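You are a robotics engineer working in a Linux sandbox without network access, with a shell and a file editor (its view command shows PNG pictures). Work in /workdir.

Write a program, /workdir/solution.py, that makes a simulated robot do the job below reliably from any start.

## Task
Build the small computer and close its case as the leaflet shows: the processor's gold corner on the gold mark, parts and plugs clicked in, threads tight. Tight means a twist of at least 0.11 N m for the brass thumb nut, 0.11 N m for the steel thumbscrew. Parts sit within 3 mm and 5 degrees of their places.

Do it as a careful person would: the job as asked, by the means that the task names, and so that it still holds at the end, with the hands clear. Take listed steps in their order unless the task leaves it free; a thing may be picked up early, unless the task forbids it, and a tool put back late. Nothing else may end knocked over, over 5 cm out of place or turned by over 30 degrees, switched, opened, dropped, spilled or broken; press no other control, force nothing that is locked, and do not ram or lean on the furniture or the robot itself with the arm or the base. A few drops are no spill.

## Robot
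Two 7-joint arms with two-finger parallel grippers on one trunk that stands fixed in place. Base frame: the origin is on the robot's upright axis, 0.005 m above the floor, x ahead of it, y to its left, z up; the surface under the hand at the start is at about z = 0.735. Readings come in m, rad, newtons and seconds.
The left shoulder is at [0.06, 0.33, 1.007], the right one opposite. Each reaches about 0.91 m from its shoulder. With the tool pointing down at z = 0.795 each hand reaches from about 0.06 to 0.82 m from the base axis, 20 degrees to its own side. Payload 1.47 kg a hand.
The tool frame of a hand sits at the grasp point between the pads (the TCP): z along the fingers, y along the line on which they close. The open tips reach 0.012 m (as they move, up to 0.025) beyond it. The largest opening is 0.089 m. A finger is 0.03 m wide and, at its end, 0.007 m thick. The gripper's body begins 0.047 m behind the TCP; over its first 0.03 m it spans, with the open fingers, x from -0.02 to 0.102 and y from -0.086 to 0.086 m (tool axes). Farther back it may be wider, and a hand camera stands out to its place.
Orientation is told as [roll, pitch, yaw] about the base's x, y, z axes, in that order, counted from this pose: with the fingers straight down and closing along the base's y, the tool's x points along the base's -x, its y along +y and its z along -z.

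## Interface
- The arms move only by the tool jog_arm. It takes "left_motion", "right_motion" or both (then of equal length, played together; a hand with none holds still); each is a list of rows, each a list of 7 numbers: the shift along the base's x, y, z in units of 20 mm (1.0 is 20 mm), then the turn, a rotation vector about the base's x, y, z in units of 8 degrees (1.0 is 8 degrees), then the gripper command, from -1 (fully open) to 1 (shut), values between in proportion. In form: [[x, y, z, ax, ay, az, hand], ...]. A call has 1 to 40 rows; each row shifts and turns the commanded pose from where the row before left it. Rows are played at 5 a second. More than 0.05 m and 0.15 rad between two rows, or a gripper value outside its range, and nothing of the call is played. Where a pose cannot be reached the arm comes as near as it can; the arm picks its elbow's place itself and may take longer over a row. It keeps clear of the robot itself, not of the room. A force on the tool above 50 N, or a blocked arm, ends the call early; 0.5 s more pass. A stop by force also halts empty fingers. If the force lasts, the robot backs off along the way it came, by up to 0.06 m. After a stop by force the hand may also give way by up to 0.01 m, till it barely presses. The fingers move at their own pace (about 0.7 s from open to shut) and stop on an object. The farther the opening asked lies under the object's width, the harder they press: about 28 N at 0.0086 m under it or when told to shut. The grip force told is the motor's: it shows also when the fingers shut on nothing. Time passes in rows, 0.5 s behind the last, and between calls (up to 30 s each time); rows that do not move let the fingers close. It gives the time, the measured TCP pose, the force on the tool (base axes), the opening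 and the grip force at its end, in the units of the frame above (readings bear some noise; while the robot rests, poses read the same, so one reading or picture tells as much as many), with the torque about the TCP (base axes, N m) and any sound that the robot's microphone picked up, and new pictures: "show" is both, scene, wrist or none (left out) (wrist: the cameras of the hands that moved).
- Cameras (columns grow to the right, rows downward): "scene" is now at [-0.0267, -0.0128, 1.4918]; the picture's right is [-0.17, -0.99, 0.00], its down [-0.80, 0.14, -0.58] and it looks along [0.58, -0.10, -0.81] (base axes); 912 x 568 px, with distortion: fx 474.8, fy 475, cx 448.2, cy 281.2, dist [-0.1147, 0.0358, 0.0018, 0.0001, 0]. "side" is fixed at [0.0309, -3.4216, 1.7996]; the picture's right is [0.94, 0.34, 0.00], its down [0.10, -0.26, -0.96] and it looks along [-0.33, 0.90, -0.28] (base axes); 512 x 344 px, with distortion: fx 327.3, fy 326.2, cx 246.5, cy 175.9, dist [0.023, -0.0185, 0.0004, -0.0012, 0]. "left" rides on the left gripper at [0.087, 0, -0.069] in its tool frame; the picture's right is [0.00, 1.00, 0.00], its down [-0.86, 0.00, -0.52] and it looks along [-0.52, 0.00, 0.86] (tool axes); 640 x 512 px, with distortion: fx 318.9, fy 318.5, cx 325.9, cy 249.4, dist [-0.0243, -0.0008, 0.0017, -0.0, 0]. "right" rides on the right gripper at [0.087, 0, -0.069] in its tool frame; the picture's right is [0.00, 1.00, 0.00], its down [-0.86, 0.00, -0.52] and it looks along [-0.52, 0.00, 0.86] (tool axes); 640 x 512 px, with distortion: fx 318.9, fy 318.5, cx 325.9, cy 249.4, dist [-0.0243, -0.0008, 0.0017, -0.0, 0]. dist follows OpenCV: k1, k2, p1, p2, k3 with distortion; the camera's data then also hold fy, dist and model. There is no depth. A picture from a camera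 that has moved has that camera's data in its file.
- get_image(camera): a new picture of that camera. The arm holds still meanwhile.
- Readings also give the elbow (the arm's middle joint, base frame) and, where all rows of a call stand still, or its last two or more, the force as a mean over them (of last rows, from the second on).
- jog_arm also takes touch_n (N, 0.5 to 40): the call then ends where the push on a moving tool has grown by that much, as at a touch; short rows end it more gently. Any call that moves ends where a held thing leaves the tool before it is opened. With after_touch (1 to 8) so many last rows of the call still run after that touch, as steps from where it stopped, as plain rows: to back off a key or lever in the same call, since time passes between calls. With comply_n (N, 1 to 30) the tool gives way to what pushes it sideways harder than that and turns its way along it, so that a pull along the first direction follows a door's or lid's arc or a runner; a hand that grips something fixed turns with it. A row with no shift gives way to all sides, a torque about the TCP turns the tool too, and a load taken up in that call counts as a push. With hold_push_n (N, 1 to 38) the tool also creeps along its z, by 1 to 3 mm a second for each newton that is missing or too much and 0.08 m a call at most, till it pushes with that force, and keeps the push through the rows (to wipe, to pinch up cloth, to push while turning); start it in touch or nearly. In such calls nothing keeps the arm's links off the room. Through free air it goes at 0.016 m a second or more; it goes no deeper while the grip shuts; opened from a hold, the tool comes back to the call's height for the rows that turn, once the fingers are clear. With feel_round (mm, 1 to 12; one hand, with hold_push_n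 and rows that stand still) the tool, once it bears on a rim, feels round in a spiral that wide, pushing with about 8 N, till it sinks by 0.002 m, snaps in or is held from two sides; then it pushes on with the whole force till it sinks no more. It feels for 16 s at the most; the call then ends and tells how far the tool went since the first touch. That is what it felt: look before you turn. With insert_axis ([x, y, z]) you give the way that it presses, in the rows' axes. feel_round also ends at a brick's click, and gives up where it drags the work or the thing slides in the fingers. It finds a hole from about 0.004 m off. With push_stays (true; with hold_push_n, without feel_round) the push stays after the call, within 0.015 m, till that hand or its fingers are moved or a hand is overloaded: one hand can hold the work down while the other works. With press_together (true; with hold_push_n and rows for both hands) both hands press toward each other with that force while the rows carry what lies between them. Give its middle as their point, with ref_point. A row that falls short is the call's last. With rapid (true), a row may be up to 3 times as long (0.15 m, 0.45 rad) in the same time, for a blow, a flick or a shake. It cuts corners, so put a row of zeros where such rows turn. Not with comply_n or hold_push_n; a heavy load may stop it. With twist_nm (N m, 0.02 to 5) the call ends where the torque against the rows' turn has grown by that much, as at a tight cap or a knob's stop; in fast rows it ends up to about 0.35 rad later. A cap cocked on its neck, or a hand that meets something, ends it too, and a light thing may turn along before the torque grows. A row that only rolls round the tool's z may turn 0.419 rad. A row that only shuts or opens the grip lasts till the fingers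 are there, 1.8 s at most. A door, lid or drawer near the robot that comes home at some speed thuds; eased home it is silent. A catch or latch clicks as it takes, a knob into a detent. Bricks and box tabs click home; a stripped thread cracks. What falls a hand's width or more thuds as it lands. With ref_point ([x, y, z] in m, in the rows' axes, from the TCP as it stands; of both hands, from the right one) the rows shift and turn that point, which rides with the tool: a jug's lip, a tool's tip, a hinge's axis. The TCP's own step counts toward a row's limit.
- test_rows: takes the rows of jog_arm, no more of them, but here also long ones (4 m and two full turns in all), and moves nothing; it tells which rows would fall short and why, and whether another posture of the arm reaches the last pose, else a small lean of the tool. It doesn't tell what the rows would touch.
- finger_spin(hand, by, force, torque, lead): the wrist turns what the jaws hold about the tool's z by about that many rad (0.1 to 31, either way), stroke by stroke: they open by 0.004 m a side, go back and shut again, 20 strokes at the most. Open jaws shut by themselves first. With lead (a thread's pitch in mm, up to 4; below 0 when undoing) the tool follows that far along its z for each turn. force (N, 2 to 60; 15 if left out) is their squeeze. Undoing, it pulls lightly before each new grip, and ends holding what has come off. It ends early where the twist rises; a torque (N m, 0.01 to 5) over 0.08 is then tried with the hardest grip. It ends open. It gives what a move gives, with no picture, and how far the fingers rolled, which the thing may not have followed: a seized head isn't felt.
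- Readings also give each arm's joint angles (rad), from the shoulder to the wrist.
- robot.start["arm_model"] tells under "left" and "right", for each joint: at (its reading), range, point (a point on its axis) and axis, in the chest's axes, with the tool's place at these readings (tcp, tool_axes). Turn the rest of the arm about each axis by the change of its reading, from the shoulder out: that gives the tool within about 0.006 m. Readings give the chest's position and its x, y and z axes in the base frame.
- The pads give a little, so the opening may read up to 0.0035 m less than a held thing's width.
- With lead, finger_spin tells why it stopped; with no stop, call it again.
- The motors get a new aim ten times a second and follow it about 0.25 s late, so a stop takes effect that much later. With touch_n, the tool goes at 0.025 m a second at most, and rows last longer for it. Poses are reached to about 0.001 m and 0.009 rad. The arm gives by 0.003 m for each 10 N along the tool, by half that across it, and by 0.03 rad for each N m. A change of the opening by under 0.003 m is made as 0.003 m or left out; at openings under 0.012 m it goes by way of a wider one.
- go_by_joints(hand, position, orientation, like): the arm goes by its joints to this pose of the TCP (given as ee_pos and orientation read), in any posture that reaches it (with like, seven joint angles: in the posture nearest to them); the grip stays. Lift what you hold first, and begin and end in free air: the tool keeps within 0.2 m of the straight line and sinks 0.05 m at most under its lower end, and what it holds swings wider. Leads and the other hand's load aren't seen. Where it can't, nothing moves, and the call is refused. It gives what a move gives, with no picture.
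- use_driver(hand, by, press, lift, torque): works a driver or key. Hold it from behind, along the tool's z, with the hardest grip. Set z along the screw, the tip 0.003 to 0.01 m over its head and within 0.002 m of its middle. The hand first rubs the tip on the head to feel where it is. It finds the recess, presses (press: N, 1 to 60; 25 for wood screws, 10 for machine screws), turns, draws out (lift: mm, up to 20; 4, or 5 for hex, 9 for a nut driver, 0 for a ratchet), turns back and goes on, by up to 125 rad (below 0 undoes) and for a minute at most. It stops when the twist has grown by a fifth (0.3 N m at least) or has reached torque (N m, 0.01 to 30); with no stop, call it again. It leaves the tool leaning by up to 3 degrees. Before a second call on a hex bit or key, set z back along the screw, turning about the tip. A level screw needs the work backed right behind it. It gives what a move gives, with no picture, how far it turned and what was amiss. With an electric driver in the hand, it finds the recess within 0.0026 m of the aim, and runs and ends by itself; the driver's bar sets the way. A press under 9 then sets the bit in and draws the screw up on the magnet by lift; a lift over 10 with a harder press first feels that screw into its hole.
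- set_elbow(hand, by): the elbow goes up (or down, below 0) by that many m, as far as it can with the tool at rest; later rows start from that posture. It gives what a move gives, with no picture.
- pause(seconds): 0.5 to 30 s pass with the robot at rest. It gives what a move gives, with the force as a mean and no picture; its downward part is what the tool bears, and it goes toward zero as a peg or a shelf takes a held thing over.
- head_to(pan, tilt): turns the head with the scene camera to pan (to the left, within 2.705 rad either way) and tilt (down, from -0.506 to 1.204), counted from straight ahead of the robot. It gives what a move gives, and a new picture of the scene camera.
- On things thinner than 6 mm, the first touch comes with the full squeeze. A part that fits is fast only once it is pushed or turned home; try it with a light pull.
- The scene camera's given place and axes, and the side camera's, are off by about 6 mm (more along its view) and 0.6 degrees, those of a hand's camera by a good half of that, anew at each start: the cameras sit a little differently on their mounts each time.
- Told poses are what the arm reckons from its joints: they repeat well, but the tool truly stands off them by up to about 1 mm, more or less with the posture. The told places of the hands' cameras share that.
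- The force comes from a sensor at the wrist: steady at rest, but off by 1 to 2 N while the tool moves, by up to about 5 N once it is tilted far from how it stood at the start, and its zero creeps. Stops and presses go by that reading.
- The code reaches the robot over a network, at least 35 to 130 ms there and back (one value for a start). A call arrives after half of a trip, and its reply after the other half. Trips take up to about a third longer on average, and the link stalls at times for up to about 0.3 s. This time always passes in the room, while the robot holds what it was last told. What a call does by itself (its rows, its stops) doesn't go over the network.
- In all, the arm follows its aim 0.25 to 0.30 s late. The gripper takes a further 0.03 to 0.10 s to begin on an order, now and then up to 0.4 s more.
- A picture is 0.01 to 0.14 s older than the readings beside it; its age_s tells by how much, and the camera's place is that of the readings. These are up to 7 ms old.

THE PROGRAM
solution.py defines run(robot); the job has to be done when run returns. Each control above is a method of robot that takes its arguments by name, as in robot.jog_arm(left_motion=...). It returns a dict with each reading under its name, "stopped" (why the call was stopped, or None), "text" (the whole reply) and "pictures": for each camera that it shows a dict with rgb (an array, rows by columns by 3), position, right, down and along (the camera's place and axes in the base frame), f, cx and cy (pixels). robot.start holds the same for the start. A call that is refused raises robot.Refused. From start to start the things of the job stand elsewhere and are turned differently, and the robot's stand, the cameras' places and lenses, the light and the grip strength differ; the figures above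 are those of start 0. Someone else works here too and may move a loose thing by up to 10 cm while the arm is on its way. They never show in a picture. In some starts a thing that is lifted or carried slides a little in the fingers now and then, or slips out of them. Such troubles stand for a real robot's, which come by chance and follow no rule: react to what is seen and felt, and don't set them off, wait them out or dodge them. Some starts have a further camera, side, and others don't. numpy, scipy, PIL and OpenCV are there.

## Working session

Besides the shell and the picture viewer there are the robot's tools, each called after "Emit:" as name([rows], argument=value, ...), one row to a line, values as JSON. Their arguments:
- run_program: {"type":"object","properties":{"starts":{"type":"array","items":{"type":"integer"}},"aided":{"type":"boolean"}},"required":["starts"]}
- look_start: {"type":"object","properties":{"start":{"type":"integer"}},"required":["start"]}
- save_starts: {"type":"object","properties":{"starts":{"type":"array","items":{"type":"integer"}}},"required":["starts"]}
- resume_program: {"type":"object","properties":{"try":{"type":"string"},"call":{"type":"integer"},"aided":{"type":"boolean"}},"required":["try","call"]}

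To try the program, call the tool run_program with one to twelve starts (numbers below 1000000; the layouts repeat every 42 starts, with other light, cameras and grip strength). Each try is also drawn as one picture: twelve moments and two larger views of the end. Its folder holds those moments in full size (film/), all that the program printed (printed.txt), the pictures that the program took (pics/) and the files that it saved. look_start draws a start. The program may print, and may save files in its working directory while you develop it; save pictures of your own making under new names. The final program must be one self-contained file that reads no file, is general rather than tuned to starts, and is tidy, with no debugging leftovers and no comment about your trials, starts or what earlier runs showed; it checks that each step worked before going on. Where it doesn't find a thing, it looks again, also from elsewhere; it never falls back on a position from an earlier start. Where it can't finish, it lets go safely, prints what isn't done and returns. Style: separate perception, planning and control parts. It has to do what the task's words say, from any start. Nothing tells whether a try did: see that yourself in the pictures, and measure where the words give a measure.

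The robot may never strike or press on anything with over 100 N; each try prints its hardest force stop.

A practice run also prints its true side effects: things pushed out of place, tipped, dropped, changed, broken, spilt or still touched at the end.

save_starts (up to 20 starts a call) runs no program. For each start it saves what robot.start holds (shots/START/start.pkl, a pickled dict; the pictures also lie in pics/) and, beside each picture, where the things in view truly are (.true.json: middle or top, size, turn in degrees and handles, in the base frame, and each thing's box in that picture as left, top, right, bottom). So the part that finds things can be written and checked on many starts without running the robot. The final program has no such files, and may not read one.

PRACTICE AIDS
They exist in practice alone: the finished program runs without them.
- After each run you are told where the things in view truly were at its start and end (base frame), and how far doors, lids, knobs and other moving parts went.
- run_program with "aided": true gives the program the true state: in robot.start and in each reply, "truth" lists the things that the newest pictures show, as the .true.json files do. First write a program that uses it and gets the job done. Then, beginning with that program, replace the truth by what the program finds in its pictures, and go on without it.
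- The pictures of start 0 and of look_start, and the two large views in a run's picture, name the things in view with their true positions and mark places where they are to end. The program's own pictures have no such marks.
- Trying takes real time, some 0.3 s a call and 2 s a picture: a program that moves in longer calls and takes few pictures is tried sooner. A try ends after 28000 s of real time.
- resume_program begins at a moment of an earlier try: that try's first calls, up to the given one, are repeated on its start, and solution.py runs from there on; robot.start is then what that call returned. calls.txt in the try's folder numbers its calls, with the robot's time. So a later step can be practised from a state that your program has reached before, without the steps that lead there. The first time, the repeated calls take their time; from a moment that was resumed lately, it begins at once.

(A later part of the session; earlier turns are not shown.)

```bash
cd /workdir && sed -n 1,330p src/s_skills.py
```

```text
ATTEMPTS = 16
LEEWAY = 1.8 * MM  # how well the height of a held part is known
TIGHT = 0.16       # N m
LEAD_PULL = 8      # N, the most that a plug may pull on its lead
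LEAST_STROKES, MOST_STROKES, STROKE_ANGLES = 6, 60, np.linspace(0, STROKE, 15)
CASE_GRIP, CASE_DRAW = pinch((-112, -25, 19), -Z, X, 2)[0], 0.037
BOARD_TOUCH = pinch((-78, 35, BOARD_TOP), -Z, Y, 0)[0]
CELL_ROLLS = [20 * DEG] * 22  # the round cell clicks in only one way up
WIDE_STATIONS = (-0.15, -0.5), (0.15, -0.17), (0.15, 0.17), (-0.15, 0.5)  # camera places, as shares of its height
CLOSE_STATIONS = (-0.1, -0.2), (-0.1, 0.2), (0.2, 0)


@dataclass
class Overview:
    """A hand's views of the bench from when a part still lay at a pose."""
    part: Part = None
    T: np.ndarray = None
    hand: Hand = None
    views: list = ()
    lifted: bool = False


class Builder:
    """The skills of the two hands. Each one checks its result and raises Failed if that is amiss."""

    def __init__(self, robot):
        readings = dict(robot.start)
        self.hands = [Hand(robot, side, readings) for side in ("left", "right")]
        self.scene = Scene(parts_in_order())
        self.planner = Planner(self.scene, self.hands)
        self.search_distances = itertools.cycle((0.38, 0.3, 0.5))
        self.overview, self.case_drawn = Overview(), False

    def look(self, hand):
        return hand.look(self.planner.partner(hand))

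    def look_at_case(self, *hands):
        """A view by each hand, with the arms' errors taken out by the look of the case."""
        for hand in hands:
            hand.correct(inverse(hand.error))
        views = [self.look(hand) for hand in hands]
        for hand, view, change in zip(hands, views, self.scene.anchor(views)):
            hand.correct(change)
            view.correct(change)
        return views

    def rise(self, hand):
        """Lifts a hand until it is clear of everything."""
        clear = self.planner.way_up(hand)
        if gap(clear, hand.aim)[0] > 0:
            hand.glide(clear, rest=0)

    def go(self, hand, *poses):
        """Brings a hand to the first pose from above, in a posture that suits the later ones too."""
        self.rise(hand)
        if not self.planner.partner(hand).part:
            self.park(self.planner.partner(hand))
        route = self.planner.route(hand, poses)
        if not route:
            self.park(hand)
            route = self.planner.route(hand, poses)
        if not route:
            self.planner.failures.append((hand, poses[:2][-1]))
            raise Failed(f"the {hand.side} arm has no free way")
        hand.swing(*route)
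        if gap(hand.aim, poses[0])[0] > 0.003:
            hand.glide(poses[0], **({"touch_n": 8} if hand.part else {}))

    def carry(self, hand, goal, then):
        """Takes the held part to a goal, from where the tool will go on through other poses."""
        self.park(self.planner.partner(hand))
        way = self.planner.carrying(hand.part, hand.part.T, goal)
        if not way:
            return self.go(hand, goal @ hand.grip.T, *then)
        hand.glide(*(T @ hand.grip.T for T in way), pace=0.08, **({} if hand.part.meeting is None else {"touch_n": LEAD_PULL}))

    def is_parked(self, hand):
        return gap(hand.T, self.planner.parking(hand))[0] < 0.03

    def park(self, hand):
        if not self.is_parked(hand):
            self.rise(hand)
            hand.swing(*self.planner.route(hand, [self.planner.parking(hand)]) or ())

    def prepare_to_view(self, hand):
        self.park(self.planner.partner(hand))
        self.rise(hand)
        hand.set_opening(0)

    def view_from(self, hand, target, sights):
        """A view from the first of some sights that the hand gets to, in a list that is empty if it gets to none."""
        self.rise(hand)
        route = self.planner.route_to_see(hand, target, sights)
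        hand.swing(*route)
        return [self.look(hand)] if route else []

    def view_from_above(self, hand, target, distance):
        sights = [(bearing(180, tilt), distance + further, [bearing(side)])
                  for further in (0, 0.06) for tilt in (0, 15, 30) for side in (0, -50, 50)]
        return self.view_from(hand, target, sights)

    def view_bench(self, hand, distance=0.45):
        """Views of the hand's half of the bench."""
        self.prepare_to_view(hand)
        inner, outer = (0.1, 0.4) if hand.side == "left" else (-0.16, -0.42)
        return [view for x, y in ((-0.17, outer), (0.14, outer), (0.19, inner), (-0.17, inner))
                for view in self.view_from_above(hand, apply(self.scene.case.T, (x, y, 0)), distance)]

    def view_case(self, hand):
        """Views of the case from all sides."""
        yaw, side, views = yaw_of(self.scene.case.T) / DEG, 1 if hand.side == "left" else -1, []
        for azimuth, tilt, toward in ((180, 30, 60), (90, 30, 0), (0, 15, 0), (-90, 15, -90), (150, 30, -135)):
            sights = [(bearing(yaw + side * azimuth, tilt * share), distance, [bearing(yaw + side * toward * share)])
                      for share in (1, 0.6) for distance in (0.27, 0.31, 0.35, 0.39)]
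            views += self.view_from(hand, apply(self.scene.case.T, (0, 0.02, 0.02)), sights)
        return views

    def view_under_hood(self, hand):
        """Views into the open side of the hood, while that stands on the bench."""
        T = self.scene.hood.T
        sights = [(bearing(yaw_of(T) / DEG, tilt), distance, [-Z, T[:3, 1], -T[:3, 1]]) for tilt in (55, 40) for distance in (0.32, 0.42)]
        return [view for y in (-0.09, 0.09) if not self.scene.hood.seated for view in self.view_from(hand, apply(T, (0.05, y, 0)), sights)]

    def view_touching(self, hand):
        """A view of the case while the finger tips touch its board: it ties the camera to the fingers."""
        T = self.scene.case.T @ BOARD_TOUCH.T
        self.go(hand, backward(T, 0.012), T)
        touched = hand.touch(-Z * 0.02, 2.5, 0.006)
        view = self.look(hand)
        view.touch = apply(hand.T, Z * tip_reach(0)) if touched else None
        return view

    def survey(self):
        """Finds the case, calibrates both cameras on it and finds everything else."""
        left, scene = self.hands[0], self.scene
        self.park(self.hands[1])
        left.set_opening(0)
        if not any(scene.find_case(self.view_from_above(left, np.array((x, y, BENCH_HEIGHT)), 0.45))
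                   for x, y in ((0.52, 0.05), (0.6, -0.05), (0.42, 0), (0.55, 0.15))):
            raise Failed("the case was not found")
        views = [view for hand in self.hands for view in self.view_bench(hand) + self.view_case(hand)]
        if not scene.calibrate(views, (7, 7, 8), (0.3, 0.3, 2)):
            raise Failed("the cameras could not be calibrated")
        if not scene.find_fixtures(views):
            views += [view for hand in self.hands for view in self.view_bench(hand, 0.55)]
            if not scene.find_fixtures(views):
                raise Failed("the hood or a holder was not found")
        scene.calibrate(views + [self.view_touching(hand) for hand in self.hands[::-1]], 1.5, 0.2)
        for part in sorted(scene.parts, key=lambda part: -np.prod(part.bounds.half)):
            if part.T is None:
                scene.find(part, views)
            elif part.shape is PROCESSOR:
                scene.orient(part, views)

    def view_round(self, point, height, stations=CLOSE_STATIONS, hand=None):
        """Views from stations above and round a place on the bench, by the nearer hand unless one is named."""
        hand = hand or self.hands[int(point[1] < 0)]
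        self.prepare_to_view(hand)
        return [view for place in point[:2] + height * np.array(stations)
                for view in self.view_from_above(hand, np.r_[place, self.scene.level], height)]

    def take_overview(self, hand, part):
        """Looks at the bench before a part is first lifted, so that the part can be traced if it falls."""
        last = self.overview
        if part is self.scene.hood:
            self.overview = Overview()
        elif last.part is not part or not last.lifted and np.any(np.greater(gap(last.T, part.T), (0.006, 0.2))):
            views = self.view_round((part.centre + self.scene.case.centre) / 2, 0.45, WIDE_STATIONS, hand)
            self.overview = Overview(part, part.T, hand, views)

    def find_in(self, part, views, trace=None):
        """Finds a part in some views, after a closer look if they leave a doubt; tells whether it was found."""
        merit = self.scene.find(part, views, trace)
        if LEAST_MERIT < merit < SURE_MERIT:
            merit = self.scene.find(part, views + self.view_round(part.centre, 0.24 + part.size), trace)
        return merit > LEAST_MERIT

    def track_down(self, part):
        """Looks for a part where the bench has changed since the overview; tells whether it was found."""
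        hand, pairs = self.overview.hand, []
        self.prepare_to_view(hand)
        for earlier in self.overview.views:
            route = self.planner.reach(hand).route(hand.joints, earlier.joints, hand.trail)
            if route:
                hand.swing(*route)
                pairs.append((self.look(hand), earlier))
        trace = Trace(part, self.overview.T, pairs, self.scene.bench.placed, self.scene.scenery(part))
        views = [view for view, _ in pairs] + [view for spot in trace.spots for view in self.view_round(spot, 0.28 + part.size)]
        note_trace(self, part, pairs, views)  #DEV
        return self.find_in(part, views, trace)

    def search(self, part, views=()):
        """Looks for a part that is not where it was thought to be: by its trace, round that place, then all over the bench."""
        part.home, part.origin = part.home or part.origin, None
        scene, views = self.scene, list(views)
        if self.overview.part is part and self.overview.lifted and self.track_down(part):
            return
        if part.T is not None:
            views += self.view_round(part.centre, 0.33 + part.size)
            if part is scene.hood and not part.home and scene.find_near(part, [flat_pose(*part.T[:2, 3], scene.level, yaw_of(part.T))], 90, views):
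                part.astray = False
                return
            if scene.find(part, views) > SURE_MERIT:
                return
        distance = next(self.search_distances)
        views += [view for hand in self.hands for view in self.view_bench(hand, distance) + self.view_under_hood(hand)]
        part.astray = not self.find_in(part, views)
        if part.astray:
            part.misses.clear()
            raise Failed(f"the {part.name} was not found")

    def confirm_neighbours(self, part):
        """Looks whether the loose parts beside a part lie where they were seen; those that do not are forgotten."""
        near = [other for other in self.scene.loose_parts() if other is not part and other.placed.distance(part.centre) < part.size + 0.03]
        views = near and self.view_round(part.centre, 0.28 + part.size)
        for other in near:
            if self.scene.follow_resting(other, views) < 0.35 or other.placed.clearance(part.placed) < -0.004:
                other.T = None
        return all(other.T is not None for other in near)

    def back_off(self, hand, part, reason):
        """Gives up a grasp, and notes that it failed."""
        self.planner.failures.append((hand, hand.aim))
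        part.misses.append(part.T)
        part.astray = True
        hand.jog([backward(hand.aim, APPROACH)], touch_n=7)
        raise Failed(reason)

    def grasp(self, stance, part):
        """Goes in along the fingers, shuts them and checks that they hold the part."""
        hand, T = stance.hand, stance.tool(part.T)
        hand.glide(stance.tool(part.T, 0.035), rest=0)
        for deeper in (0, 0.002):
            if hand.touch((stance.tool(part.T, -deeper) - hand.aim)[:3, 3], 6, 0.02) and gap(hand.T, T)[0] > 0.003:
                self.back_off(hand, part, "the fingers met something")
            hand.set_opening(0)
            if max(-0.004, MM - stance.grip.width) < hand.width - stance.grip.width < 0.002:
                break
            hand.set_opening(stance.opening)
        else:
            self.back_off(hand, part, "the fingers missed it")
        centred = twist_between(T, hand.T) * (1, 0, 1, 0, 1, 0)
        hand.part, hand.grip, hand.fumbles = part, Grip(twisted(stance.grip.T, centred), stance.grip.width), 0
        part.origin, part.home = part.home, None

    def lift(self, hand, height):
        """Lifts the held part with a light pull. If it does not come, it is on its thread already or else it is let go."""
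        part, low = hand.part, hand.aim
        part.engaged = False
        if hand.jog([shift(z=height) @ low], touch_n=14)["stopped"]:
            hand.jog([low], pace=0.03)
            part.engaged = part.pitch and self.scene.is_in_place(part, 0.008, 0.4)
            if not part.engaged:
                hand.let_go(min(hand.width + 0.008, WIDEST))
                self.back_off(hand, part, f"the {part.name} is caught")

    def pick(self, part, plan):
        """Picks a part up after a close look, in the stance that `plan` gives; tells that stance."""
        views = []
        for least_support, leeway in ((0.44, 0.004), (0.4, 0.004), (0, 0.006), (0, 0.012)):
            if part.T is None or part.astray:
                self.search(part, views)
            stance, planned = plan(), part.T
            if stance is None:
                part.astray = True
                part.misses.append(part.T)
                if not part.home and part is not self.scene.hood and self.confirm_neighbours(part):
                    self.drag(part)
                self.planner.graze = min(self.planner.graze + 0.5 * MM, 2 * MM)
                raise Failed(f"the fingers have no room to take the {part.name}")
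            hand, T = stance.hand, stance.tool(part.T)
            log("  pick", hand.side, [*part.grips, *part.spare_grips, stance.grip].index(stance.grip), "cost %.2f width %.1f open %.1f" % (stance.cost, stance.grip.width * 1e3, stance.opening * 1e3), pp(T))  #DEV
            self.take_overview(hand, part)
            self.rise(hand)
            hand.set_opening(stance.opening)
            self.go(hand, backward(T, APPROACH), T, *stance.later)
            views = [self.look(hand)]
            part.astray = self.scene.follow_resting(part, views) <= least_support * (not part.home)
            if not part.astray:
                self.scene.orient(part, views)
            if not part.astray and np.all(np.less(gap(planned, part.T), (leeway, 0.15))):
                self.grasp(stance, part)
                self.overview.lifted, self.planner.graze = True, 0.0
                self.lift(hand, 0.01 if stance.later else 0.03)
                return stance
        raise Failed(f"it could not be told where the {part.name} lies")

    def lay_down(self, hand):
        """Lowers the held part until it touches, and lets it go."""
        hand.touch(-Z * 0.25, 2.5, 0.008)
        hand.let_go(min(hand.grip.width + 0.014, WIDEST))
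        hand.jog([backward(hand.aim, APPROACH)], touch_n=7)

    def set_aside(self, hand):
        """Lays the held part down in a free place on the bench, a plug in its berth, or else where it is."""
        part, planner, case = hand.part, self.planner, self.scene.case.T
        if planner.is_free(part):
            self.rise(hand)
            T = planner.free_place(hand)
            if T is not None:
                self.go(hand, shift(z=0.015) @ T @ hand.grip.T, T @ hand.grip.T)
        elif part.meeting is not None:
            way = planner.carrying(part, part.T, case @ part.meeting) if gap(part.T, case @ part.berth)[0] > 0.03 else []
            way += [shift(z=0.008) @ case @ part.berth] * planner.can_lay(hand, case @ part.berth)
            hand.jog([T @ hand.grip.T for T in way], touch_n=LEAD_PULL)
        log("  set aside", pp(hand.T))  #DEV
        self.lay_down(hand)
        part.astray, part.origin = True, None

    def drag(self, part):
        """Drags a loose part toward the open, with the finger tips pressed lightly on its top."""
        stance = self.planner.dragging(part)
        if stance:
            hand, T = stance.hand, stance.tool(part.T)
            step = (stance.later[0] - T)[:3, 3]
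            log("  nudge", hand.side, pp(T), step * 1e3)  #DEV
            self.rise(hand)
            hand.set_opening(0)
            self.go(hand, backward(T, 0.02), T, *stance.later)
            zero = hand.force
            if hand.touch(T[:3, 2] * 0.026, 2.5, 0.01):
                hand.bear_down(4, zero)
                hand.touch(step, 12, 0.02)
                part.T = shift(*step) @ part.T
            hand.jog([backward(hand.aim, APPROACH)], touch_n=7)

    def draw_case(self):
        """Slides the case a little toward the robot, by its front wall."""
        hand, case = self.hands[1], self.scene.case
        T, self.case_drawn, self.overview = case.T @ CASE_GRIP.T, True, Overview()
```

```bash
cd /workdir && sed -n 330,640p src/s_skills.py; cat src/t_job.py
```

```text
        T, self.case_drawn, self.overview = case.T @ CASE_GRIP.T, True, Overview()
        log("  draw case")  #DEV
        self.rise(hand)
        hand.set_opening(0.014)
        self.go(hand, backward(T, 0.035), T)
        self.look_at_case(hand)
        if not hand.touch((T - hand.aim)[:3, 3], 6, 0.02):
            hand.set_opening(0)
            hand.jog([case.T @ shift(x=-CASE_DRAW) @ CASE_GRIP.T], pace=0.02)
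            hand.ease()
            self.scene.move(case, case.T @ shift(x=(hand.T - T)[:3, 3] @ case.T[:3, 0]))
            hand.set_opening(0.014)
        hand.glide(backward(hand.aim, APPROACH))
        self.scene.follow(case, self.view_case(hand), (2, 2, 0), (0, 0, 0.7))

    def locate(self, part):
        """Makes sure of where a part lies, and draws the case off it if it is caught behind that."""
        hood = self.scene.hood
        if part.T is None or part.astray:
            self.search(part)
        if self.scene.is_behind_case(part) and not (self.case_drawn or hood.seated):
            if self.planner.picking_cost(part, hood.T) > DESPERATE_COST:
                self.draw_case()

    def move_hood_from(self, part):
        """Moves the hood if it stands over a part or too close to it."""
        planner, hood = self.planner, self.scene.hood
        if not hood.seated and HOOD_BULK.at(hood.T).distance(part.centre) < 0.12:
            cost = planner.picking_cost(part, hood.T)
            if cost > (DESPERATE_COST if part.home else CRAMPED_COST - 1) and cost > planner.picking_cost(part, shift(y=-1) @ hood.T) + 1:
                stance = self.pick(hood, lambda: planner.hood_removal(part))
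                stance.hand.glide(*stance.later, pace=0.08)
                self.lay_down(stance.hand)

    def move_from_case(self, screw):
        """Sets a screw aside if it would be hard to get at beside the closed case."""
        planner, hood = self.planner, self.scene.hood
        now, later = (planner.picking_cost(screw, T) for T in (hood.T, self.scene.case.T @ hood.seat))
        if later > SET_ASIDE_COST + 1 and now <= later + 1 or later > max(CRAMPED_COST, now + 1):
            any_grip = dict.fromkeys(planner.costs_to_seat(screw), 0)
            self.set_aside(self.pick(screw, lambda: planner.picking(screw, any_grip)).hand)

    def make_room(self, part):
        """Clears the way to a part. Before the hood goes on, that is tried for the screws."""
        if part is not self.scene.hood:
            self.locate(self.scene.hood)
            self.locate(part)
            self.move_hood_from(part)
        elif part.attempts < 0.7 * ATTEMPTS:
            for screw in self.scene.parts[-2:]:
                self.locate(screw)
                self.move_from_case(screw)

    def see_held(self, hand, views):
        """Finds how the part sits in the fingers, if the views show that; the cell mirrors its surroundings and cannot be told there."""
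        if hand.part.shape is not CELL:
            self.scene.follow_held(hand.part, views, hand.T @ shift(z=0.015))
        self.scene.orient(hand.part, views)
        hand.grip = Grip(inverse(hand.part.T) @ hand.T, hand.grip.width)

    def hand_over(self, giver, costs):
        """Passes the held part to the other hand, or sets it aside if that cannot take it."""
        part, taker = giver.part, self.planner.partner(giver)
        self.see_held(giver, [self.look(giver)])
        takings = sorted(self.planner.takings(part, giver, giver.grip, costs), key=lambda taking: taking.cost)[:6]
        meetings = [(*self.planner.meeting(giver, taking), taking) for taking in takings]
        meeting, cost, taking = min(meetings, key=lambda option: option[1] + option[2].cost, default=(None, np.inf, None))
        if not np.isfinite(cost):
            self.set_aside(giver)
            return self.planner.failures.append((giver, giver.aim))
        log("  hand over", (*part.grips, *part.spare_grips).index(taking.grip), "cost %.2f + %.2f" % (taking.cost, cost), pp(meeting @ giver.grip.T), pp(taking.tool(meeting)))  #DEV
        self.carry(giver, meeting, [meeting @ giver.grip.backed(APPROACH)])
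        self.rise(taker)
        taker.set_opening(taking.opening)
        later = self.planner.carrying(part, part.T, self.scene.case.T @ part.seat)
        self.go(taker, taking.tool(part.T, 0.035) @ shift(z=-0.075), *map(taking.tool, [part.T, *later]))
        taker.glide(taking.tool(part.T, 0.035))
        self.see_held(giver, [self.look(giver)])
        if part.shape is not CELL:
            view = self.look(taker)
            self.scene.follow(part, [view], (1.2, 1.2, 0.5), 0.7, facing(unit(part.centre - view.eye), Z, part.centre), (3, 3, 2, 1, 1, 1))
        if gap(meeting, part.T)[1] > 20 * DEG:
            raise Failed(f"the {part.name} is held otherwise than it seemed")
        self.grasp(taking, part)
        giver.let_go(min(giver.grip.width + GIVING_SLACK, WIDEST))
        giver.jog([backward(giver.aim, 2 * APPROACH)])
        if part.shape is PROCESSOR:
            self.scene.orient(part, [self.look(taker)])
            taker.grip = Grip(inverse(part.T) @ taker.T, taker.grip.width)

    def line_up(self, hand, place):
        """Brings the held part close over its place in the case, as both cameras see it."""
        part, watcher = hand.part, self.planner.partner(hand)
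        self.rise(watcher)
        watcher.set_opening(0)
        watcher.swing(*self.planner.route_to_watch(hand))
        log("  watch", "NOWATCH" * int(self.is_parked(watcher)))  #DEV
        for _ in range(3):
            self.see_held(hand, self.look_at_case(hand, watcher))
            error = twist_between(self.scene.case.T @ place, part.T)
            log("  over seat", tw(self.scene.case.T @ place, part.T))  #DEV
            if gap(self.scene.case.T @ place, part.T)[1] > 15 * DEG:
                raise Failed(f"the {part.name} is held otherwise than it seemed")
            if np.hypot(*error[:2]) < 0.003 and np.linalg.norm(error[3:5]) < 3 * DEG:
                break
            hand.glide(shift(z=part.depth + HOVER) @ self.scene.case.T @ place @ hand.grip.T, touch_n=9)
        hand.glide(shift(z=part.depth + 0.002) @ self.scene.case.T @ place @ hand.grip.T, pace=0.02, rest=2)

    def lower(self, hand, seat, zero):
        """Lowers the held part until it rests in its seat. Where it sticks it is wiggled ever wider; past the rim it is also pushed."""
        part, home = hand.part, seat @ hand.grip.T
        rim, floor = home[2, 3] + part.depth - LEEWAY, home[2, 3] + part.rest + part.drop + LEEWAY
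        lowest, free = np.inf, True
        for radius in np.array((0, 0.6, 1.2, 1.8, 2.6)) * MM:
            if radius:
                hand.wiggle(shift(z=(hand.T - home)[2, 3]) @ home, radius)
                free, lowest = hand.T[2, 3] < lowest - 0.8 * MM, min(lowest, hand.T[2, 3])
                log("  wiggled %.1f" % (radius * 1e3), tw(seat, part.T), hand._reading("moment"))  #DEV
                hand.ease()
            if free and lowest > floor:
                hand.touch(Z * ((home - hand.T)[2, 3] - 0.003), 3, 0.006 + part.depth / 20)
                lowest = min(lowest, hand.T[2, 3])
                log("  down?", tw(seat, part.T))  #DEV
            if part.clicks and lowest < rim + MM * bool(radius):
                lowest = min(lowest, self.press(hand, zero, home[2, 3] - 0.002, 22))
            if hand.clicked or lowest < floor and (radius > MM or lowest < rim and part.meeting is None and part.shape is not SCREW):
                return
        hand.glide(shift(z=part.depth + HOVER) @ home, pace=0.03)
        raise Failed(f"the {part.name} did not go into its seat")

    def press(self, hand, zero, floor, most):
        """Presses down, harder step by step, until there is a click or the tool has sunk to a height; tells how low it got."""
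        force = 7
        while force <= most and not hand.clicked and hand.T[2, 3] > floor:
            before = hand.T[2, 3]
            hand.bear_down(force, zero)
            log("    pressed", force, hand.force - zero, hand._reading("moment"), "sank %.1f" % ((before - hand.T[2, 3]) * 1e3), "over floor %.1f" % ((hand.T[2, 3] - floor) * 1e3), hand.clicked)  #DEV
            force += 5 * (hand.T[2, 3] > before - 1.2 * MM)
        lowest = hand.T[2, 3]
        hand.ease()
        return lowest

    def roll(self, hand, seat, angle):
        """Turns the cell by an angle in its holder."""
        middle = seat @ shift(*hand.part.middle)
        upright = min((seat @ grip.T for grip in hand.part.grips[2:]), key=lambda T: gap(T, hand.T)[1])
        back, forth = (middle @ turn(X * side * angle / 2) @ inverse(middle) @ upright for side in (-1, 1))
        hand.set_opening(0.012)
        hand.glide(back, rest=0)
        if not hand.clicked:
            hand.set_opening(0)
            hand.glide(shift(z=0.004) @ back, shift(z=0.004) @ forth)

    def click_in(self, hand, seat, zero):
        """Presses the held part home and tells whether it clicked. If not, it must rest squarely and be fit for a press on its top."""
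        part = hand.part
        for angle in itertools.takewhile(lambda _: not hand.clicked, [0] + CELL_ROLLS * (part.shape is CELL)):
            if angle:
                self.roll(hand, seat, angle)
            self.press(hand, zero, hand.T[2, 3] - 0.006, part.most)
        if not hand.clicked:
            part.T = resting = shift(z=part.rest) @ seat
            self.see_held(hand, [self.look(each) for each in self.hands])
            if not part.presses or np.any(np.greater(gap(resting, part.T), (0.0025, 3.5 * DEG))):
                hand.touch(Z * part.depth, 5, 0.01)
                hand.ease()
                if not hand.clicked:
                    raise Failed(f"the {part.name} did not click in")
        return hand.clicked

    def withdraw(self, hand, part):
        """Lifts the opened fingers off a part. A plug's lead may hang on them, so they first slide out from under it."""
        if part.meeting is None:
            return hand.glide(shift(z=0.04) @ hand.aim, pace=0.05)
        low = hand.aim
        for x, y in ((-20, 0), (-35, 0), (-35, -6), (10, 0), (-45, 0)):
            hand.jog([shift(*self.scene.case.T[:3, :3] @ (x, y, 3) * MM) @ low], touch_n=7)
            if not hand.touch(Z * 0.06, 4, 0.025):
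                return
            hand.jog([shift(z=low[2, 3] - hand.aim[2, 3]) @ hand.aim], touch_n=7)
        raise Stuck("the lead is caught on the fingers")

    def press_home(self, part):
        """Clicks in a part that rests in its seat, with the finger tips on its top; tells whether it clicked."""
        stance = self.planner.pressing(part)
        if stance is None:
            return False
        hand, T = stance.hand, stance.tool(self.scene.case.T @ part.seat)
        self.rise(hand)
        hand.set_opening(stance.grip.width)
        self.go(hand, shift(z=0.012) @ T, T)
        zero, hand.clicked = hand.force, False
        hand.touch(-Z * 0.015, 3, 0.01)
        log("  top at", tw(T, hand.T))  #DEV
        if (hand.T - T)[2, 3] < part.rest + 2 * LEEWAY:
            self.press(hand, zero, hand.T[2, 3] - 0.007, part.most)
        hand.glide(shift(z=0.03) @ hand.aim, pace=0.05)
        return hand.clicked

    def start_thread(self, hand):
        """Turns the held part onto its thread, and tries with a light pull whether that holds it."""
        hand.jog([hand.loaded(hand.part.T @ turn(-Z * angle) @ hand.grip.T, 3 * Z) for angle in STROKE_ANGLES])
        hand.ease()
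        low = hand.aim
        if not hand.touch(Z * 0.008, 4, 0.01):
            raise Failed(f"the {hand.part.name} did not take its thread")
        hand.jog([low], pace=0.03)

    def screw_down(self, hand, seat):
        """Starts the thread, then turns stroke by stroke with a new grip on its axis; tells whether it ran down and ended tight."""
        part = hand.part
        self.park(self.planner.partner(hand))
        self.start_thread(hand)
        log("  started", tw(seat, part.T))  #DEV
        axes = [facing(seat[:3, 2], side * hand.T[:3, 0], seat[:3, 3]) for side in (1, -1)]
        axis, grip = min(itertools.product(axes, part.grips), key=lambda pair: gap(pair[0] @ pair[1].T, hand.T)[1] + 0.01 * pair[1].cost)
        arc, stops = [axis @ turn(Z * angle) @ grip.T for angle in STROKE_ANGLES], []
        log("  centre by", tw(hand.T, arc[0]))  #DEV
        while len(stops) < MOST_STROKES and stops[-2:] != [True, True]:
            hand.set_opening(grip.width + 0.008)
            hand.glide(*(T for T in arc if gap(T, arc[-1])[1] < gap(hand.T, arc[-1])[1]), rest=0)
            hand.set_opening(0)
            m0 = hand._reading("moment")  #DEV
            stops.append(hand.jog(arc[-2::-1], rest=0, twist_nm=TIGHT)["short"])
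            log("  stroke", len(stops), stops[-1], "turned %.2f" % gap(hand.T, arc[-1])[1], "F", hand.force, "M", m0, hand._reading("moment") - m0)  #DEV
        hand.let_go(grip.width + 0.008)
        return LEAST_STROKES * (not part.engaged) < len(stops) < MOST_STROKES

    def check_seat(self, part, place):
        """Whether a part that was let go is seen to lie in its place."""
        views = self.look_at_case(*(hand for hand in self.hands if not self.is_parked(hand)))
        part.T = self.scene.case.T @ place
        support = self.scene.follow(part, views, 1, 1)
        if part.shape is PROCESSOR:
            self.scene.orient(part, views)
        log("  RESULT", part.name, tw(self.scene.case.T @ place, part.T))  #DEV
        return support > 0.4 and self.scene.is_in_place(part)

    def put_in(self, stance):
        """Sets the held part into its seat, fastens it there and checks that."""
        hand, part, case = stance.hand, stance.hand.part, self.scene.case
        place = part.seat @ stance.twin
        log("  seat", "cost %.2f open %.1f" % (stance.cost, stance.opening * 1e3), pp(case.T @ place @ hand.grip.T))  #DEV
        if not part.engaged:
            self.carry(hand, case.T @ shift(-part.standoff, 0, part.depth + HOVER) @ place, [stance.tool(case.T @ part.seat), *stance.later])
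            self.line_up(hand, place)
        seat, zero, hand.clicked, part.origin = case.T @ place, hand.force, False, ("case", shift(z=part.rest / 2) @ place)
        if not part.engaged:
            self.lower(hand, seat, zero)
        log("  FELT", part.name, tw(seat, part.T))  #DEV
        part.seated = self.screw_down(hand, seat) if part.pitch else part.clicks and self.click_in(hand, seat, zero)
        hand.let_go(min(stance.opening, hand.grip.width + 0.012))
        self.withdraw(hand, part)
        in_place = self.check_seat(part, place)
        if not part.rest:
            part.seated = in_place
        elif part.clicks and not hand.clicked:
            part.seated = False
            part.seated = self.press_home(part)
        if not part.seated:
            part.astray = True
            self.scene.orient(part, [], doubted=self.scene.is_in_place(part, 0.005))
            raise Failed(f"the {part.name} is not fast in its seat")
        self.park(self.planner.partner(hand))

    def take_stock(self, part):
        """Makes sure of what the hands hold after a failure, and of where a part is."""
        for hand in self.hands:
            if hand.part:
                hand.fumbles += 1
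                hand.set_opening(0)
                self.lift(hand, 0.01)
            if hand.part and (hand.part is not part or hand.fumbles > (2 if self.planner.is_free(part) else ATTEMPTS)):
                self.set_aside(hand)
        if any(hand.part for hand in self.hands):
            part.astray = False
        elif not part.seated and (part.T is None or part.astray):
            self.search(part)
            part.seated = not part.rest and self.scene.is_in_place(part)

    def bring_in(self, part):
        """Takes a part to its seat, from where it lies or from the hand that has it."""
        if not any(hand.part for hand in self.hands):
            self.make_room(part)
        costs = self.planner.costs_to_seat(part)
        for _ in range(5):
            hand = next((hand for hand in self.hands if hand.part), None) or self.pick(part, lambda: self.planner.picking(part, costs)).hand
            stance = self.planner.seating(part, hand, hand.grip)
            if stance:
                return self.put_in(stance)
            self.hand_over(hand, costs)
        raise Failed(f"no grip was found that can seat the {part.name}")

    def install(self, part):
        part.attempts += 1
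        self.take_stock(part)
        if not part.seated:
            self.bring_in(part)
        part.home, part.astray = ("case", self.scene.nearest_place(part)), False
        self.scene.move(self.scene.case, self.scene.case.T)
        self.planner.failures.clear()

    def stand_clear(self):
        """Lays down whatever is still held and takes both hands away."""
        for hand in self.hands:
            if hand.part:
                self.set_aside(hand)
        for hand in self.hands:
            self.park(hand)
SETBACKS = Failed, ValueError, IndexError, cv2.error  # the last three come of views that show nothing of use


def persist(skill, *arguments):
    """Tries a skill until it works; if it never does, the last failure stands."""
    for attempts_left in reversed(range(ATTEMPTS)):
        try:
            return skill(*arguments)
        except SETBACKS:
            log("FAILED", traceback.format_exc(0 if isinstance(sys.exc_info()[1], Failed) else 9).strip())  #DEV
            if not attempts_left:
                raise


def run(robot):
    builder = Builder(robot)
    try:
        try:
            persist(builder.survey)
            for part in builder.scene.parts:
                persist(builder.install, part)
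        except SETBACKS as failure:
            print(f"Gave up, as {failure}.")
        persist(builder.stand_clear)
    except (*SETBACKS, Stuck) as failure:
        print(f"The hands stay where they are, as {failure}.")
    missing = [part.name for part in builder.scene.parts if not part.seated]
    print(f"Not done: {', '.join(missing)}." if missing else "The computer is built and its case is closed.")
```

```bash
cd /workdir && cat src/n_grasps.py
```

```text
APPROACH = 0.055
HOVER = 0.008
HAND_OVER_COST, SET_ASIDE_COST = 3.0, 11.0
CRAMPED_COST, DESPERATE_COST = 9.0, 15.0
STROKE = 1.6  # rad of one turning stroke on a thread
HOOD_LIFT, HOOD_TURNING_PLACE = 0.14, (0.56, -0.33)
GIVING_SLACK, TAKING_SLACK = 0.012, 0.018


@dataclass(eq=False)
class Stance:
    """How a hand stands to a part, and the opening that leaves its fingers room there."""
    hand: "Hand"
    grip: Grip
    twin: np.ndarray
    opening: float
    cost: float
    later: list = ()

    def tool(self, part_pose, back=0.0):
        return part_pose @ self.twin @ self.grip.backed(back)


def cheapest(stances):
    return min((stance for stance in stances if np.isfinite(stance.cost)), key=lambda stance: stance.cost, default=None)


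def backward(T, distance):
    return T @ shift(z=-distance)


def upward(T, distance):
    return shift(z=1.3 * distance) @ T


def finger_room(poses, width, scenery):
    """The opening for a grip that passes through some tool poses, and a cost that grows as the room shrinks."""
    scenery = scenery[np.linalg.norm(scenery.centre - poses[0][:3, 3], axis=1) < scenery.radius + 0.3]

    def free(opening, nudge=np.eye(4)):
        return all(gripper_shape(min(opening, WIDEST)).at(nudge @ T).clearance(scenery, 0.002) > 0.2 * MM for T in poses)

    slacks = list(itertools.takewhile(lambda slack: free(width + slack), np.array((0, 3, 5, 8, 12, 18, 26)) * MM))
    if len(slacks) < 2:
        return WIDEST, np.inf
    sideways = unit(np.cross(poses[0][:3, 1], Z))
    blocked = sum(not free(width + slacks[-1] / 2, shift(*sideways * step * MM)) for step in (-4, -1.5, 1.5, 4))
    return min(width + min(slacks[-1], MM + 0.65 * slacks[-1]), WIDEST), 0.15 * (7 - len(slacks)) ** 2 + 0.5 * blocked ** 2


def waists(part):
    """Places where a part as it lies has two opposite faces side by side: the middle, the way across and the width."""
    shape, up, found = part.shape[part.shape.hard], part.T[2, :3], {}
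    for i in np.argsort(-np.prod(shape.half, 1))[:3]:
        R, half, centre = shape.R[i], shape.half[i], shape.centre[i]
        closings = list(R.T)
        if shape.round[i]:
            level = unit(np.cross(R[:, 2], up + 0.01 * R[:, 0]))
            closings[:2] = axis_rotations(R[:, 2], np.array((0, -12, 12, -24, 24, -60, 60, 90)) * DEG) @ level
        top, along = centre + up * (0.999 - shape[[i]].cast(centre + up, -up[None])[0]), R[:, half.argmax()] * half.max()
        places = [centre, top] + [centre + share * along for share in (-0.7, 0.7) if half.max() > 0.012]
        for closing, place in itertools.product((way for way in closings if abs(way @ up) < 0.55), places):
            (near, _, facing_near), (far, _, facing_far) = (shape.cast(place + side * closing, -side * closing[None]) for side in (1, -1))
            if min(facing_near[0] @ closing, -facing_far[0] @ closing) > 0.98 and 2 - near[0] - far[0] < WIDEST - 0.01:
                middle = place + closing * (far - near) / 2
                found[tuple(np.r_[middle * 400, np.abs(closing) * 20, closing @ up * 20].round())] = middle, closing, 2 - near[0] - far[0]
    return found.values()


def loose_grips(part, scenery):
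    """Grips from above that have room on a part as it lies, with the deepest bite for each way of standing to it."""
    up = part.T[2, :3]
    scenery = scenery[np.linalg.norm(scenery.centre - part.T[:3, 3], axis=1) < scenery.radius + 0.25].at(inverse(part.T))
    for (middle, closing, width), lean, aside in itertools.product(waists(part), (0, -0.25, 0.25, -0.45, 0.45, -0.65, 0.65), (0, -12, 12)):
        along = unit(closing * (closing @ up) - up + lean * np.cross(closing, up))
        lever = np.linalg.norm(np.cross(middle - part.middle, up))
        for bite in (14, 8, 4, 2.5, 1.5):
            tips = middle / MM + bite * along + aside * np.cross(closing, along)
            grips = [grip for grip in pinch(tips, along, closing, round(width / MM, 1), 3 / min(bite, 15 - abs(aside)) + 30 * lever + abs(lean))
                     if all(gripper_shape(grip.width + slack).at(grip.T).clearance(scenery, 0.002) > 0.2 * MM for slack in (3 * MM, 0))]
            if grips and gripper_shape(grips[0].width + 1.5 * MM).at(grips[0].T).clearance(part.shape, 0.002) > 0.5 * MM:
                yield from grips
                break


@functools.lru_cache(200)
def second_grips(part, grip):
    """The grips that have room on a part beside a first one: each with its twin, its opening and a cost for little room."""
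    def swept(width, slack):
        opened = gripper_shape(min(width + slack, WIDEST))
        return Shape.join([gripper_shape(width), opened, opened.at(shift(z=-0.025))])

    holding, found = swept(grip.width, GIVING_SLACK).at(grip.T), []
    for new in (*part.grips, *part.spare_grips):
        taking = swept(new.width, TAKING_SLACK).at(new.T)
        for twin in (twin for twin in part.twins if (twin @ new.T)[:3, 2] @ grip.T[:3, 2] < 0.3):
            room = taking.at(twin).clearance(holding, 0.005)
            if room > -0.5 * MM:
                found.append((new, twin, min(new.width + TAKING_SLACK, WIDEST), 4 * max(0, 1.5 - room / MM) - 50 * room))
    return found


class Planner:
    """Chooses grips, viewpoints and routes for the hands as they stand in the scene."""

    def __init__(self, scene, hands):
        self.scene, self.hands = scene, hands
        self.failures = []  # the hands and tool poses at which a step went wrong
        self.graze = 0.0    # by how much the fingers may overlap the scenery, once they have found no room
        self.parked = {hand: Reach(hand.kinematics, scene.obstacles()).posture([self.parking(hand)])[0] for hand in hands}

    @staticmethod
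    def parking(hand):
        return facing(-Z, X, (0.4, 0.34 if hand.side == "left" else -0.43, 1.13))

    def partner(self, hand):
        return self.hands[hand is self.hands[0]]

    def blame(self, hand, T):
        """A cost that makes a hand stand otherwise where a step has gone wrong before."""
        return sum(1 + (gap(T, tool)[1] < 0.1) for other, tool in self.failures if other is hand and gap(T, tool)[0] < 0.12)

    def reach(self, hand, partner_joints=None, without=None, hands_meet=False, load=None):
        partner = self.partner(hand)
        places, radii = Reach(partner.kinematics, None, load=partner.load).balls(partner.joints if partner_joints is None else partner_joints)
        count = len(partner.kinematics.ball_radii if hands_meet else radii)
        return Reach(hand.kinematics, self.scene.obstacles(hand.part, without), (places[:, :count], radii[:count]), load or hand.load)

    def route(self, hand, poses):
        """Postures that lead to above the first pose, in a posture that suits them all; None if there are none."""
        reach = self.reach(hand, hands_meet=bool(self.partner(hand).part))
        joints, cost = reach.posture([reach.above(poses[0]), *poses], hand.joints)
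        return self.reach(hand).route(hand.joints, joints, hand.trail) if np.isfinite(cost) else None

    def is_free(self, part):
        """Whether a part can be swung about with the arm."""
        return part.meeting is None and part is not self.scene.hood and not part.engaged

    def carrying(self, part, start, end):
        """The poses through which a plug or the hood is carried straight; none for parts that swing with the arm."""
        if part.meeting is not None:
            return [shift(*self.scene.case.T[:3, :3] @ part.detour * MM) @ halfway(start, end), end]
        if part is not self.scene.hood:
            return []
        height, yaw = self.scene.level + HOOD_LIFT, wrap(yaw_of(end) - yaw_of(start))
        turning = [flat_pose(*HOOD_TURNING_PLACE, height, yaw_of(start) + angle) for angle in np.linspace(0, yaw, 6)]
        nearer = shift(*self.scene.case.T[:3, 0] * min(0, 0.62 - start[0, 3])) @ start
        return [shift(z=0.04) @ start] + [shift(z=height - T[2, 3]) @ T for T in (nearer, *turning, end)] + [end]

    def stances(self, part, part_pose, hand, grip, way_out, carried=(), twins=None):
        """A stance for each twin of a part at a pose; `way_out` gives the tool's pose before or after."""
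        scenery = self.scene.finger_obstacles(part, self.graze)
        load = None if grip in part.presses else part.bounds.at(inverse(grip.T))
        reach = self.reach(hand, self.parked[self.partner(hand)], part, load=load)
        for twin in twins or part.twins:
            T, *later = (pose @ twin @ grip.T for pose in (part_pose, *carried))
            if T[2, 2] < -0.3:
                opening, cost = finger_room([T, way_out(T, 0.02), way_out(T, APPROACH), *later], grip.width, scenery)
                if np.isfinite(cost):
                    cost += reach.posture([reach.above(way_out(T, APPROACH)), T, *later])[1]
                    yield Stance(hand, grip, twin, opening, cost + self.blame(hand, T) + 0.1 * grip.cost, later)

    def seating(self, part, hand, grip):
        """The best stance for setting a part into its seat with a grip."""
        if part.pitch and (grip.T[2, 2] > -0.87 or abs(grip.T[2, 1]) > 0.1):
            return None
        seat = self.scene.case.T @ shift(z=part.drop) @ part.seat
        further = [seat @ turn(-Z * STROKE * share) for share in (0.5, 1) if part.pitch]
        if part.meeting is not None and not hand.part:
            further = self.carrying(part, seat, self.scene.case.T @ part.meeting)
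        return cheapest(self.stances(part, seat, hand, grip, upward, further))

    def pressing(self, part):
        """The best stance for pressing on the top of a part that rests in its seat."""
        return cheapest(stance for hand, grip in itertools.product(self.hands, part.presses)
                        for stance in self.stances(part, self.scene.case.T @ part.seat, hand, grip, upward))

    def can_lay(self, hand, T):
        """Whether the hand can bring its part to a pose from above."""
        return bool(cheapest(self.stances(hand.part, shift(z=0.002) @ T, hand, hand.grip, upward, twins=hand.part.twins[:1])))

    def free_place(self, hand):
        """A pose at which the held part touches the bench in a free place, or None. It is turned otherwise after each failure."""
        part, scene = hand.part, self.scene
        spots = apply(scene.case.T, [(x, y, 0.02) for x in np.arange(-0.17, 0.16, 0.03) for y in np.arange(-0.5, 0.52, 0.03)])
        room = scene.obstacles(part, scene.bench).distance(spots) - part.size
        attitude = hand.aim if hand.aim[2, 2] < -0.7 else facing(-Z, X)
        for spot in spots[np.argsort(0.05 * np.linalg.norm(spots - hand.aim[:3, 3], axis=1) - np.minimum(room, 0.06))[:40]]:
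            for way in turns(4):
                lying = pose((turn(Z * len(self.failures)) @ way @ attitude)[:3, :3], spot) @ inverse(hand.grip.T)
                lowest = Shape.join([part.shape, gripper_shape(hand.grip.width).at(hand.grip.T)]).at(lying).corners()[:, 2].min()
                lying = shift(z=scene.level - lowest) @ lying
                if self.can_lay(hand, lying):
                    return lying
        return None

    def takings(self, part, giver, grip, costs):
        """The stances in which the other hand can take a part from a grip, with the costs from there on."""
        taker = self.partner(giver)
        if part.meeting is not None and giver.side == "left":
            return []
        return [Stance(taker, new, twin, opening, HAND_OVER_COST + new.cost + costs[taker, new] + cost)
                for new, twin, opening, cost in second_grips(part, grip) if np.isfinite(costs[taker, new])]

    def costs_to_seat(self, part):
        """For each hand and grip, the cost of getting the part seated from there, by hand-overs if need be."""
        costs = {}
        for hand, grip in itertools.product(self.hands, (*part.grips, *part.spare_grips)):
            seating = self.seating(part, hand, grip) if grip in part.grips else None
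            costs[hand, grip] = seating.cost if seating else np.inf
        for _ in range(2 if part.spare_grips else 0):
            costs = {key: min([cost, *(stance.cost for stance in self.takings(part, *key, costs))]) for key, cost in costs.items()}
        return costs

    def picking(self, part, costs):
        """The stance in which to pick a part up: with its own grips if they have room, else with any that has."""
        def rated(hand, grip, onward, twins):
            for stance in self.stances(part, part.T, hand, grip, backward, carried, twins):
                stance.cost += grip.cost + onward + 3 * abs(stance.tool(part.T)[2, 1])
                yield stance

        carried = self.carrying(part, part.T, self.scene.case.T @ (part.seat if part.meeting is None else part.meeting))
        twins = CELL_TURNS if part.shape is CELL and not part.home else part.twins
        best = cheapest(stance for key, cost in costs.items() if np.isfinite(cost) for stance in rated(*key, cost, twins))
        if part is self.scene.hood or best and best.cost < (SET_ASIDE_COST + 2 if carried else CRAMPED_COST - 1):
            return best
        scenery = self.scene.finger_obstacles(part, self.graze)
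        grips = sorted(loose_grips(part, scenery), key=lambda grip: grip.cost + finger_room([part.T @ grip.T], grip.width, scenery)[1])
        loose = (stance for grip in grips for hand in self.hands for stance in rated(hand, grip, 1, part.twins[:1]) if np.isfinite(stance.cost))
        for count, stance in enumerate(itertools.islice(loose, 720 // len(part.twins))):
            if not best or stance.cost < best.cost:
                ways = [self.seating(part, stance.hand, stance.grip), *self.takings(part, stance.hand, stance.grip, costs)]
                stance.cost += min([SET_ASIDE_COST - 1, *(way.cost for way in ways if way)])
                best = cheapest([stance, best or stance])
            if count > 60 and best.cost < CRAMPED_COST:
                break
        return best

    def dragging(self, part):
        """The stance for dragging a part by its top, a little way to where it has more room."""
        scene, placed = self.scene, part.placed
        scenery, points = scene.scenery(part, scene.bench), placed.inner_points(100)[0]
        length = max(part.T[:3, :3].T * part.bounds.half.T * (1, 1, 0), key=np.linalg.norm)
        overlap = min(0, placed.clearance(scenery)) - 2.5 * MM

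        def is_open(step):
            return (scene.bench.placed.distance(np.r_[(part.centre + 2 * step)[:2], scene.level]) < MM
                    and all(placed.at(shift(*share * step)).clearance(scenery) > overlap for share in (0.25, 0.5, 0.75, 1)))

        steps = [distance * way[:3, :3] @ unit(length) for distance in (0.045, 0.02) for way in turns(16)]
        steps.sort(key=lambda step: -np.minimum(scenery.distance(points + step + 0.012 * Z), 0.04).mean())
        places = [part.centre + share * length for share in (0, -0.5, 0.5)]
        tops = [place + Z * (1 - min(2, *placed.cast(place + Z, -Z[None])[0])) for place in places]
        for step, top in itertools.product(filter(is_open, steps), (top for top in tops if top[2] > scene.level)):
            frame = inverse(part.T) @ facing(Z, step, top)
            grips = [Grip(frame @ grip.T, 0, 10 * grip.cost) for closing in (X, Y) for grip in top_pinch(0 * Z, closing, 0)]
            stance = cheapest(stance for hand, grip in itertools.product(self.hands, grips)
                              for stance in self.stances(part, part.T, hand, grip, backward, [shift(*step) @ part.T], part.twins[:1]))
            if stance:
                return stance
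        return None

    def picking_cost(self, part, hood_pose):
        """What it would cost to pick a part up and seat it if the hood stood at that pose."""
        hood = self.scene.hood
        hood.T, actual = hood_pose, hood.T
        stance, hood.T = self.picking(part, self.costs_to_seat(part)), actual
        return stance.cost if stance else np.inf

    def hood_removal(self, part):
        """The stance for taking the hood to a free place right of the case, away from a part."""
        hood, scenery = self.scene.hood, self.scene.scenery(self.scene.hood, self.scene.bench)
        places = [self.scene.case.T @ flat_pose(x, y, 0, yaw * DEG)
                  for x, y, yaw in itertools.product((0, 0.05, -0.05, 0.1, 0.16), (-0.43, -0.47, -0.39, -0.32), (-90, 90))]
        free = [shift(z=0.012) @ T for T in places if HOOD_BULK.at(T).clearance(scenery) > 0.015]
        free.sort(key=lambda T: -min(HOOD_BULK.at(T).distance(part.centre), 0.1))
        return cheapest(stance for T in free[:8] for grip in hood.grips
                        for stance in self.stances(hood, hood.T, self.hands[1], grip, backward, self.carrying(hood, hood.T, T)))

    def way_up(self, hand):
        """The pose above a hand at which it is clear of everything: drawn toward the shoulder if it is out of reach."""
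        reach, inward = self.reach(hand), unit((hand.kinematics.shoulder - hand.aim[:3, 3]) * (1, 1, 0))
        poses = (reach.above(shift(*inward * distance) @ hand.aim) for distance in (0, 0.015, 0.03, 0.06))
        return next((T for T in poses if len(hand.kinematics.postures(T))), hand.aim)

    def meeting_poses(self, giver, taken, reach):
        """Poses in free air at which the held part could pass to a second tool pose in its frame, each with a cost."""
        given = giver.grip.T
        spread = facing(unit(given[:3, 2] - taken[:3, 2]), given[:3, 2] + taken[:3, 2] + 0.01 * given[:3, 0], giver.part.middle)
        toward_taker = facing(-Y if giver.side == "left" else Y, -Z) @ inverse(spread)
        rolls = (0, -35, 35) if given[:3, 2] @ taken[:3, 2] > -0.9 else (0, -90, 90, 180)
        for (y, cost), yaw, roll in itertools.product(((0.2, 0), (0.08, 0.3)), (0, -35, 35), rolls):
            T = shift(*apply(self.scene.case.T, (-0.05, y, 0.06))) @ turn(Z * yaw * DEG) @ turn(Y * roll * DEG) @ toward_taker
            T = max((reach.above(T @ tool) @ inverse(tool) for tool in (given, taken)), key=lambda raised: raised[2, 3])
            yield T, cost + 4 * (T[2, 3] - self.scene.level)

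    def meeting(self, giver, taking):
        """The pose at which a part is best handed over, and its cost."""
        part, taken, case = giver.part, taking.tool(np.eye(4)), self.scene.case.T
        alone, best = Reach(giver.kinematics, self.scene.obstacles(part), load=giver.load), (None, np.inf)
        for T, surcharge in self.meeting_poses(giver, taken, alone) if part.meeting is None else [(case @ part.meeting, 0)]:
            joints, cost = alone.posture([T @ giver.grip.T, backward(T @ giver.grip.T, APPROACH)], giver.joints)
            cost += surcharge + self.blame(giver, T @ giver.grip.T) + self.blame(taking.hand, T @ taken)
            if cost < best[1]:
                beside, before = self.reach(taking.hand, joints, part, hands_meet=True), backward(T @ taken, 2 * APPROACH)
                way = [beside.above(before), before, *(later @ taken for later in (T, *self.carrying(part, T, case @ part.seat)))]
                best = min(best, (T, cost + beside.posture(way)[1]), key=lambda option: option[1])
        return best

    def route_to_see(self, hand, target, sights):
        """A route to the first of some sights of a target (direction, distance, camera sides) that the hand can get to."""
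        partner = self.partner(hand)
        raised = Reach(partner.kinematics, self.scene.obstacles()).posture([shift(z=0.04) @ partner.aim], partner.joints, 20)[0]
        reach = self.reach(hand, None if raised is None else np.array([partner.joints, raised]))
        for direction, distance, sides in sights:
            poses = [T for T in (tool_to_see(target, direction, distance, side) for side in sides) if reach.hand_room(T) > 0.022]
            joints, cost, T = min(((*reach.posture([T], hand.joints, backhand=0), T) for T in poses), key=lambda option: option[1], default=(0, np.inf, 0))
            if cost < 1.3 and reach.room(joints).min() > 0.018:
                route = reach.route(hand.joints, joints, hand.trail, roundabout=False)
                if route:
                    return route
        return []

    def route_to_watch(self, holder):
        """A route to where the other hand's camera best tells where a held part is."""
        part, hand = holder.part, self.partner(holder)
        foot = part.T @ shift(z=part.depth / 2)
        scenery = Shape.join([self.scene.scenery(part), gripper_shape(holder.width).at(holder.T)])
        target, nearest = apply(part.T, part.middle * (1, 1, 0.5)), 0.19 + part.size

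        def information(camera):
            edges = Edges(View.imagined(camera), part.placed, scenery, 3 + 30 * part.size)
            J = edges.jacobian(foot) * np.repeat((MM, DEG), 3) * edges.weight[:, None]
            return J.T @ J

        def doubt(direction):
            variances = np.diag(np.linalg.inv(known + information(facing(-direction, Z, target + direction * nearest))))
            crossing = max(0, (unit(holder.kinematics.shoulder - target) - unit(hand.kinematics.shoulder - target)) @ direction)
            return variances @ (1, 1, 0.3, 0.1, 0.1, 0) * (1 + 6 * crossing)

        known = information(holder.T @ CAMERA_ON_TOOL) + np.eye(6)
        directions = [bearing(azimuth, tilt) for azimuth in range(0, 360, 30) for tilt in (40, 58)]
        sights = [(value * (nearest + further) ** 2, direction, nearest + further)
                  for direction, value in zip(directions, map(doubt, directions)) for further in (0, 0.04, 0.09)]
        return self.route_to_see(hand, target, [(direction, distance, [side * unit(np.cross(Z, direction)) - Z for side in (0, -1, 1, -9, 9)])
                                                for _, direction, distance in sorted(sights, key=lambda sight: sight[0])])
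```

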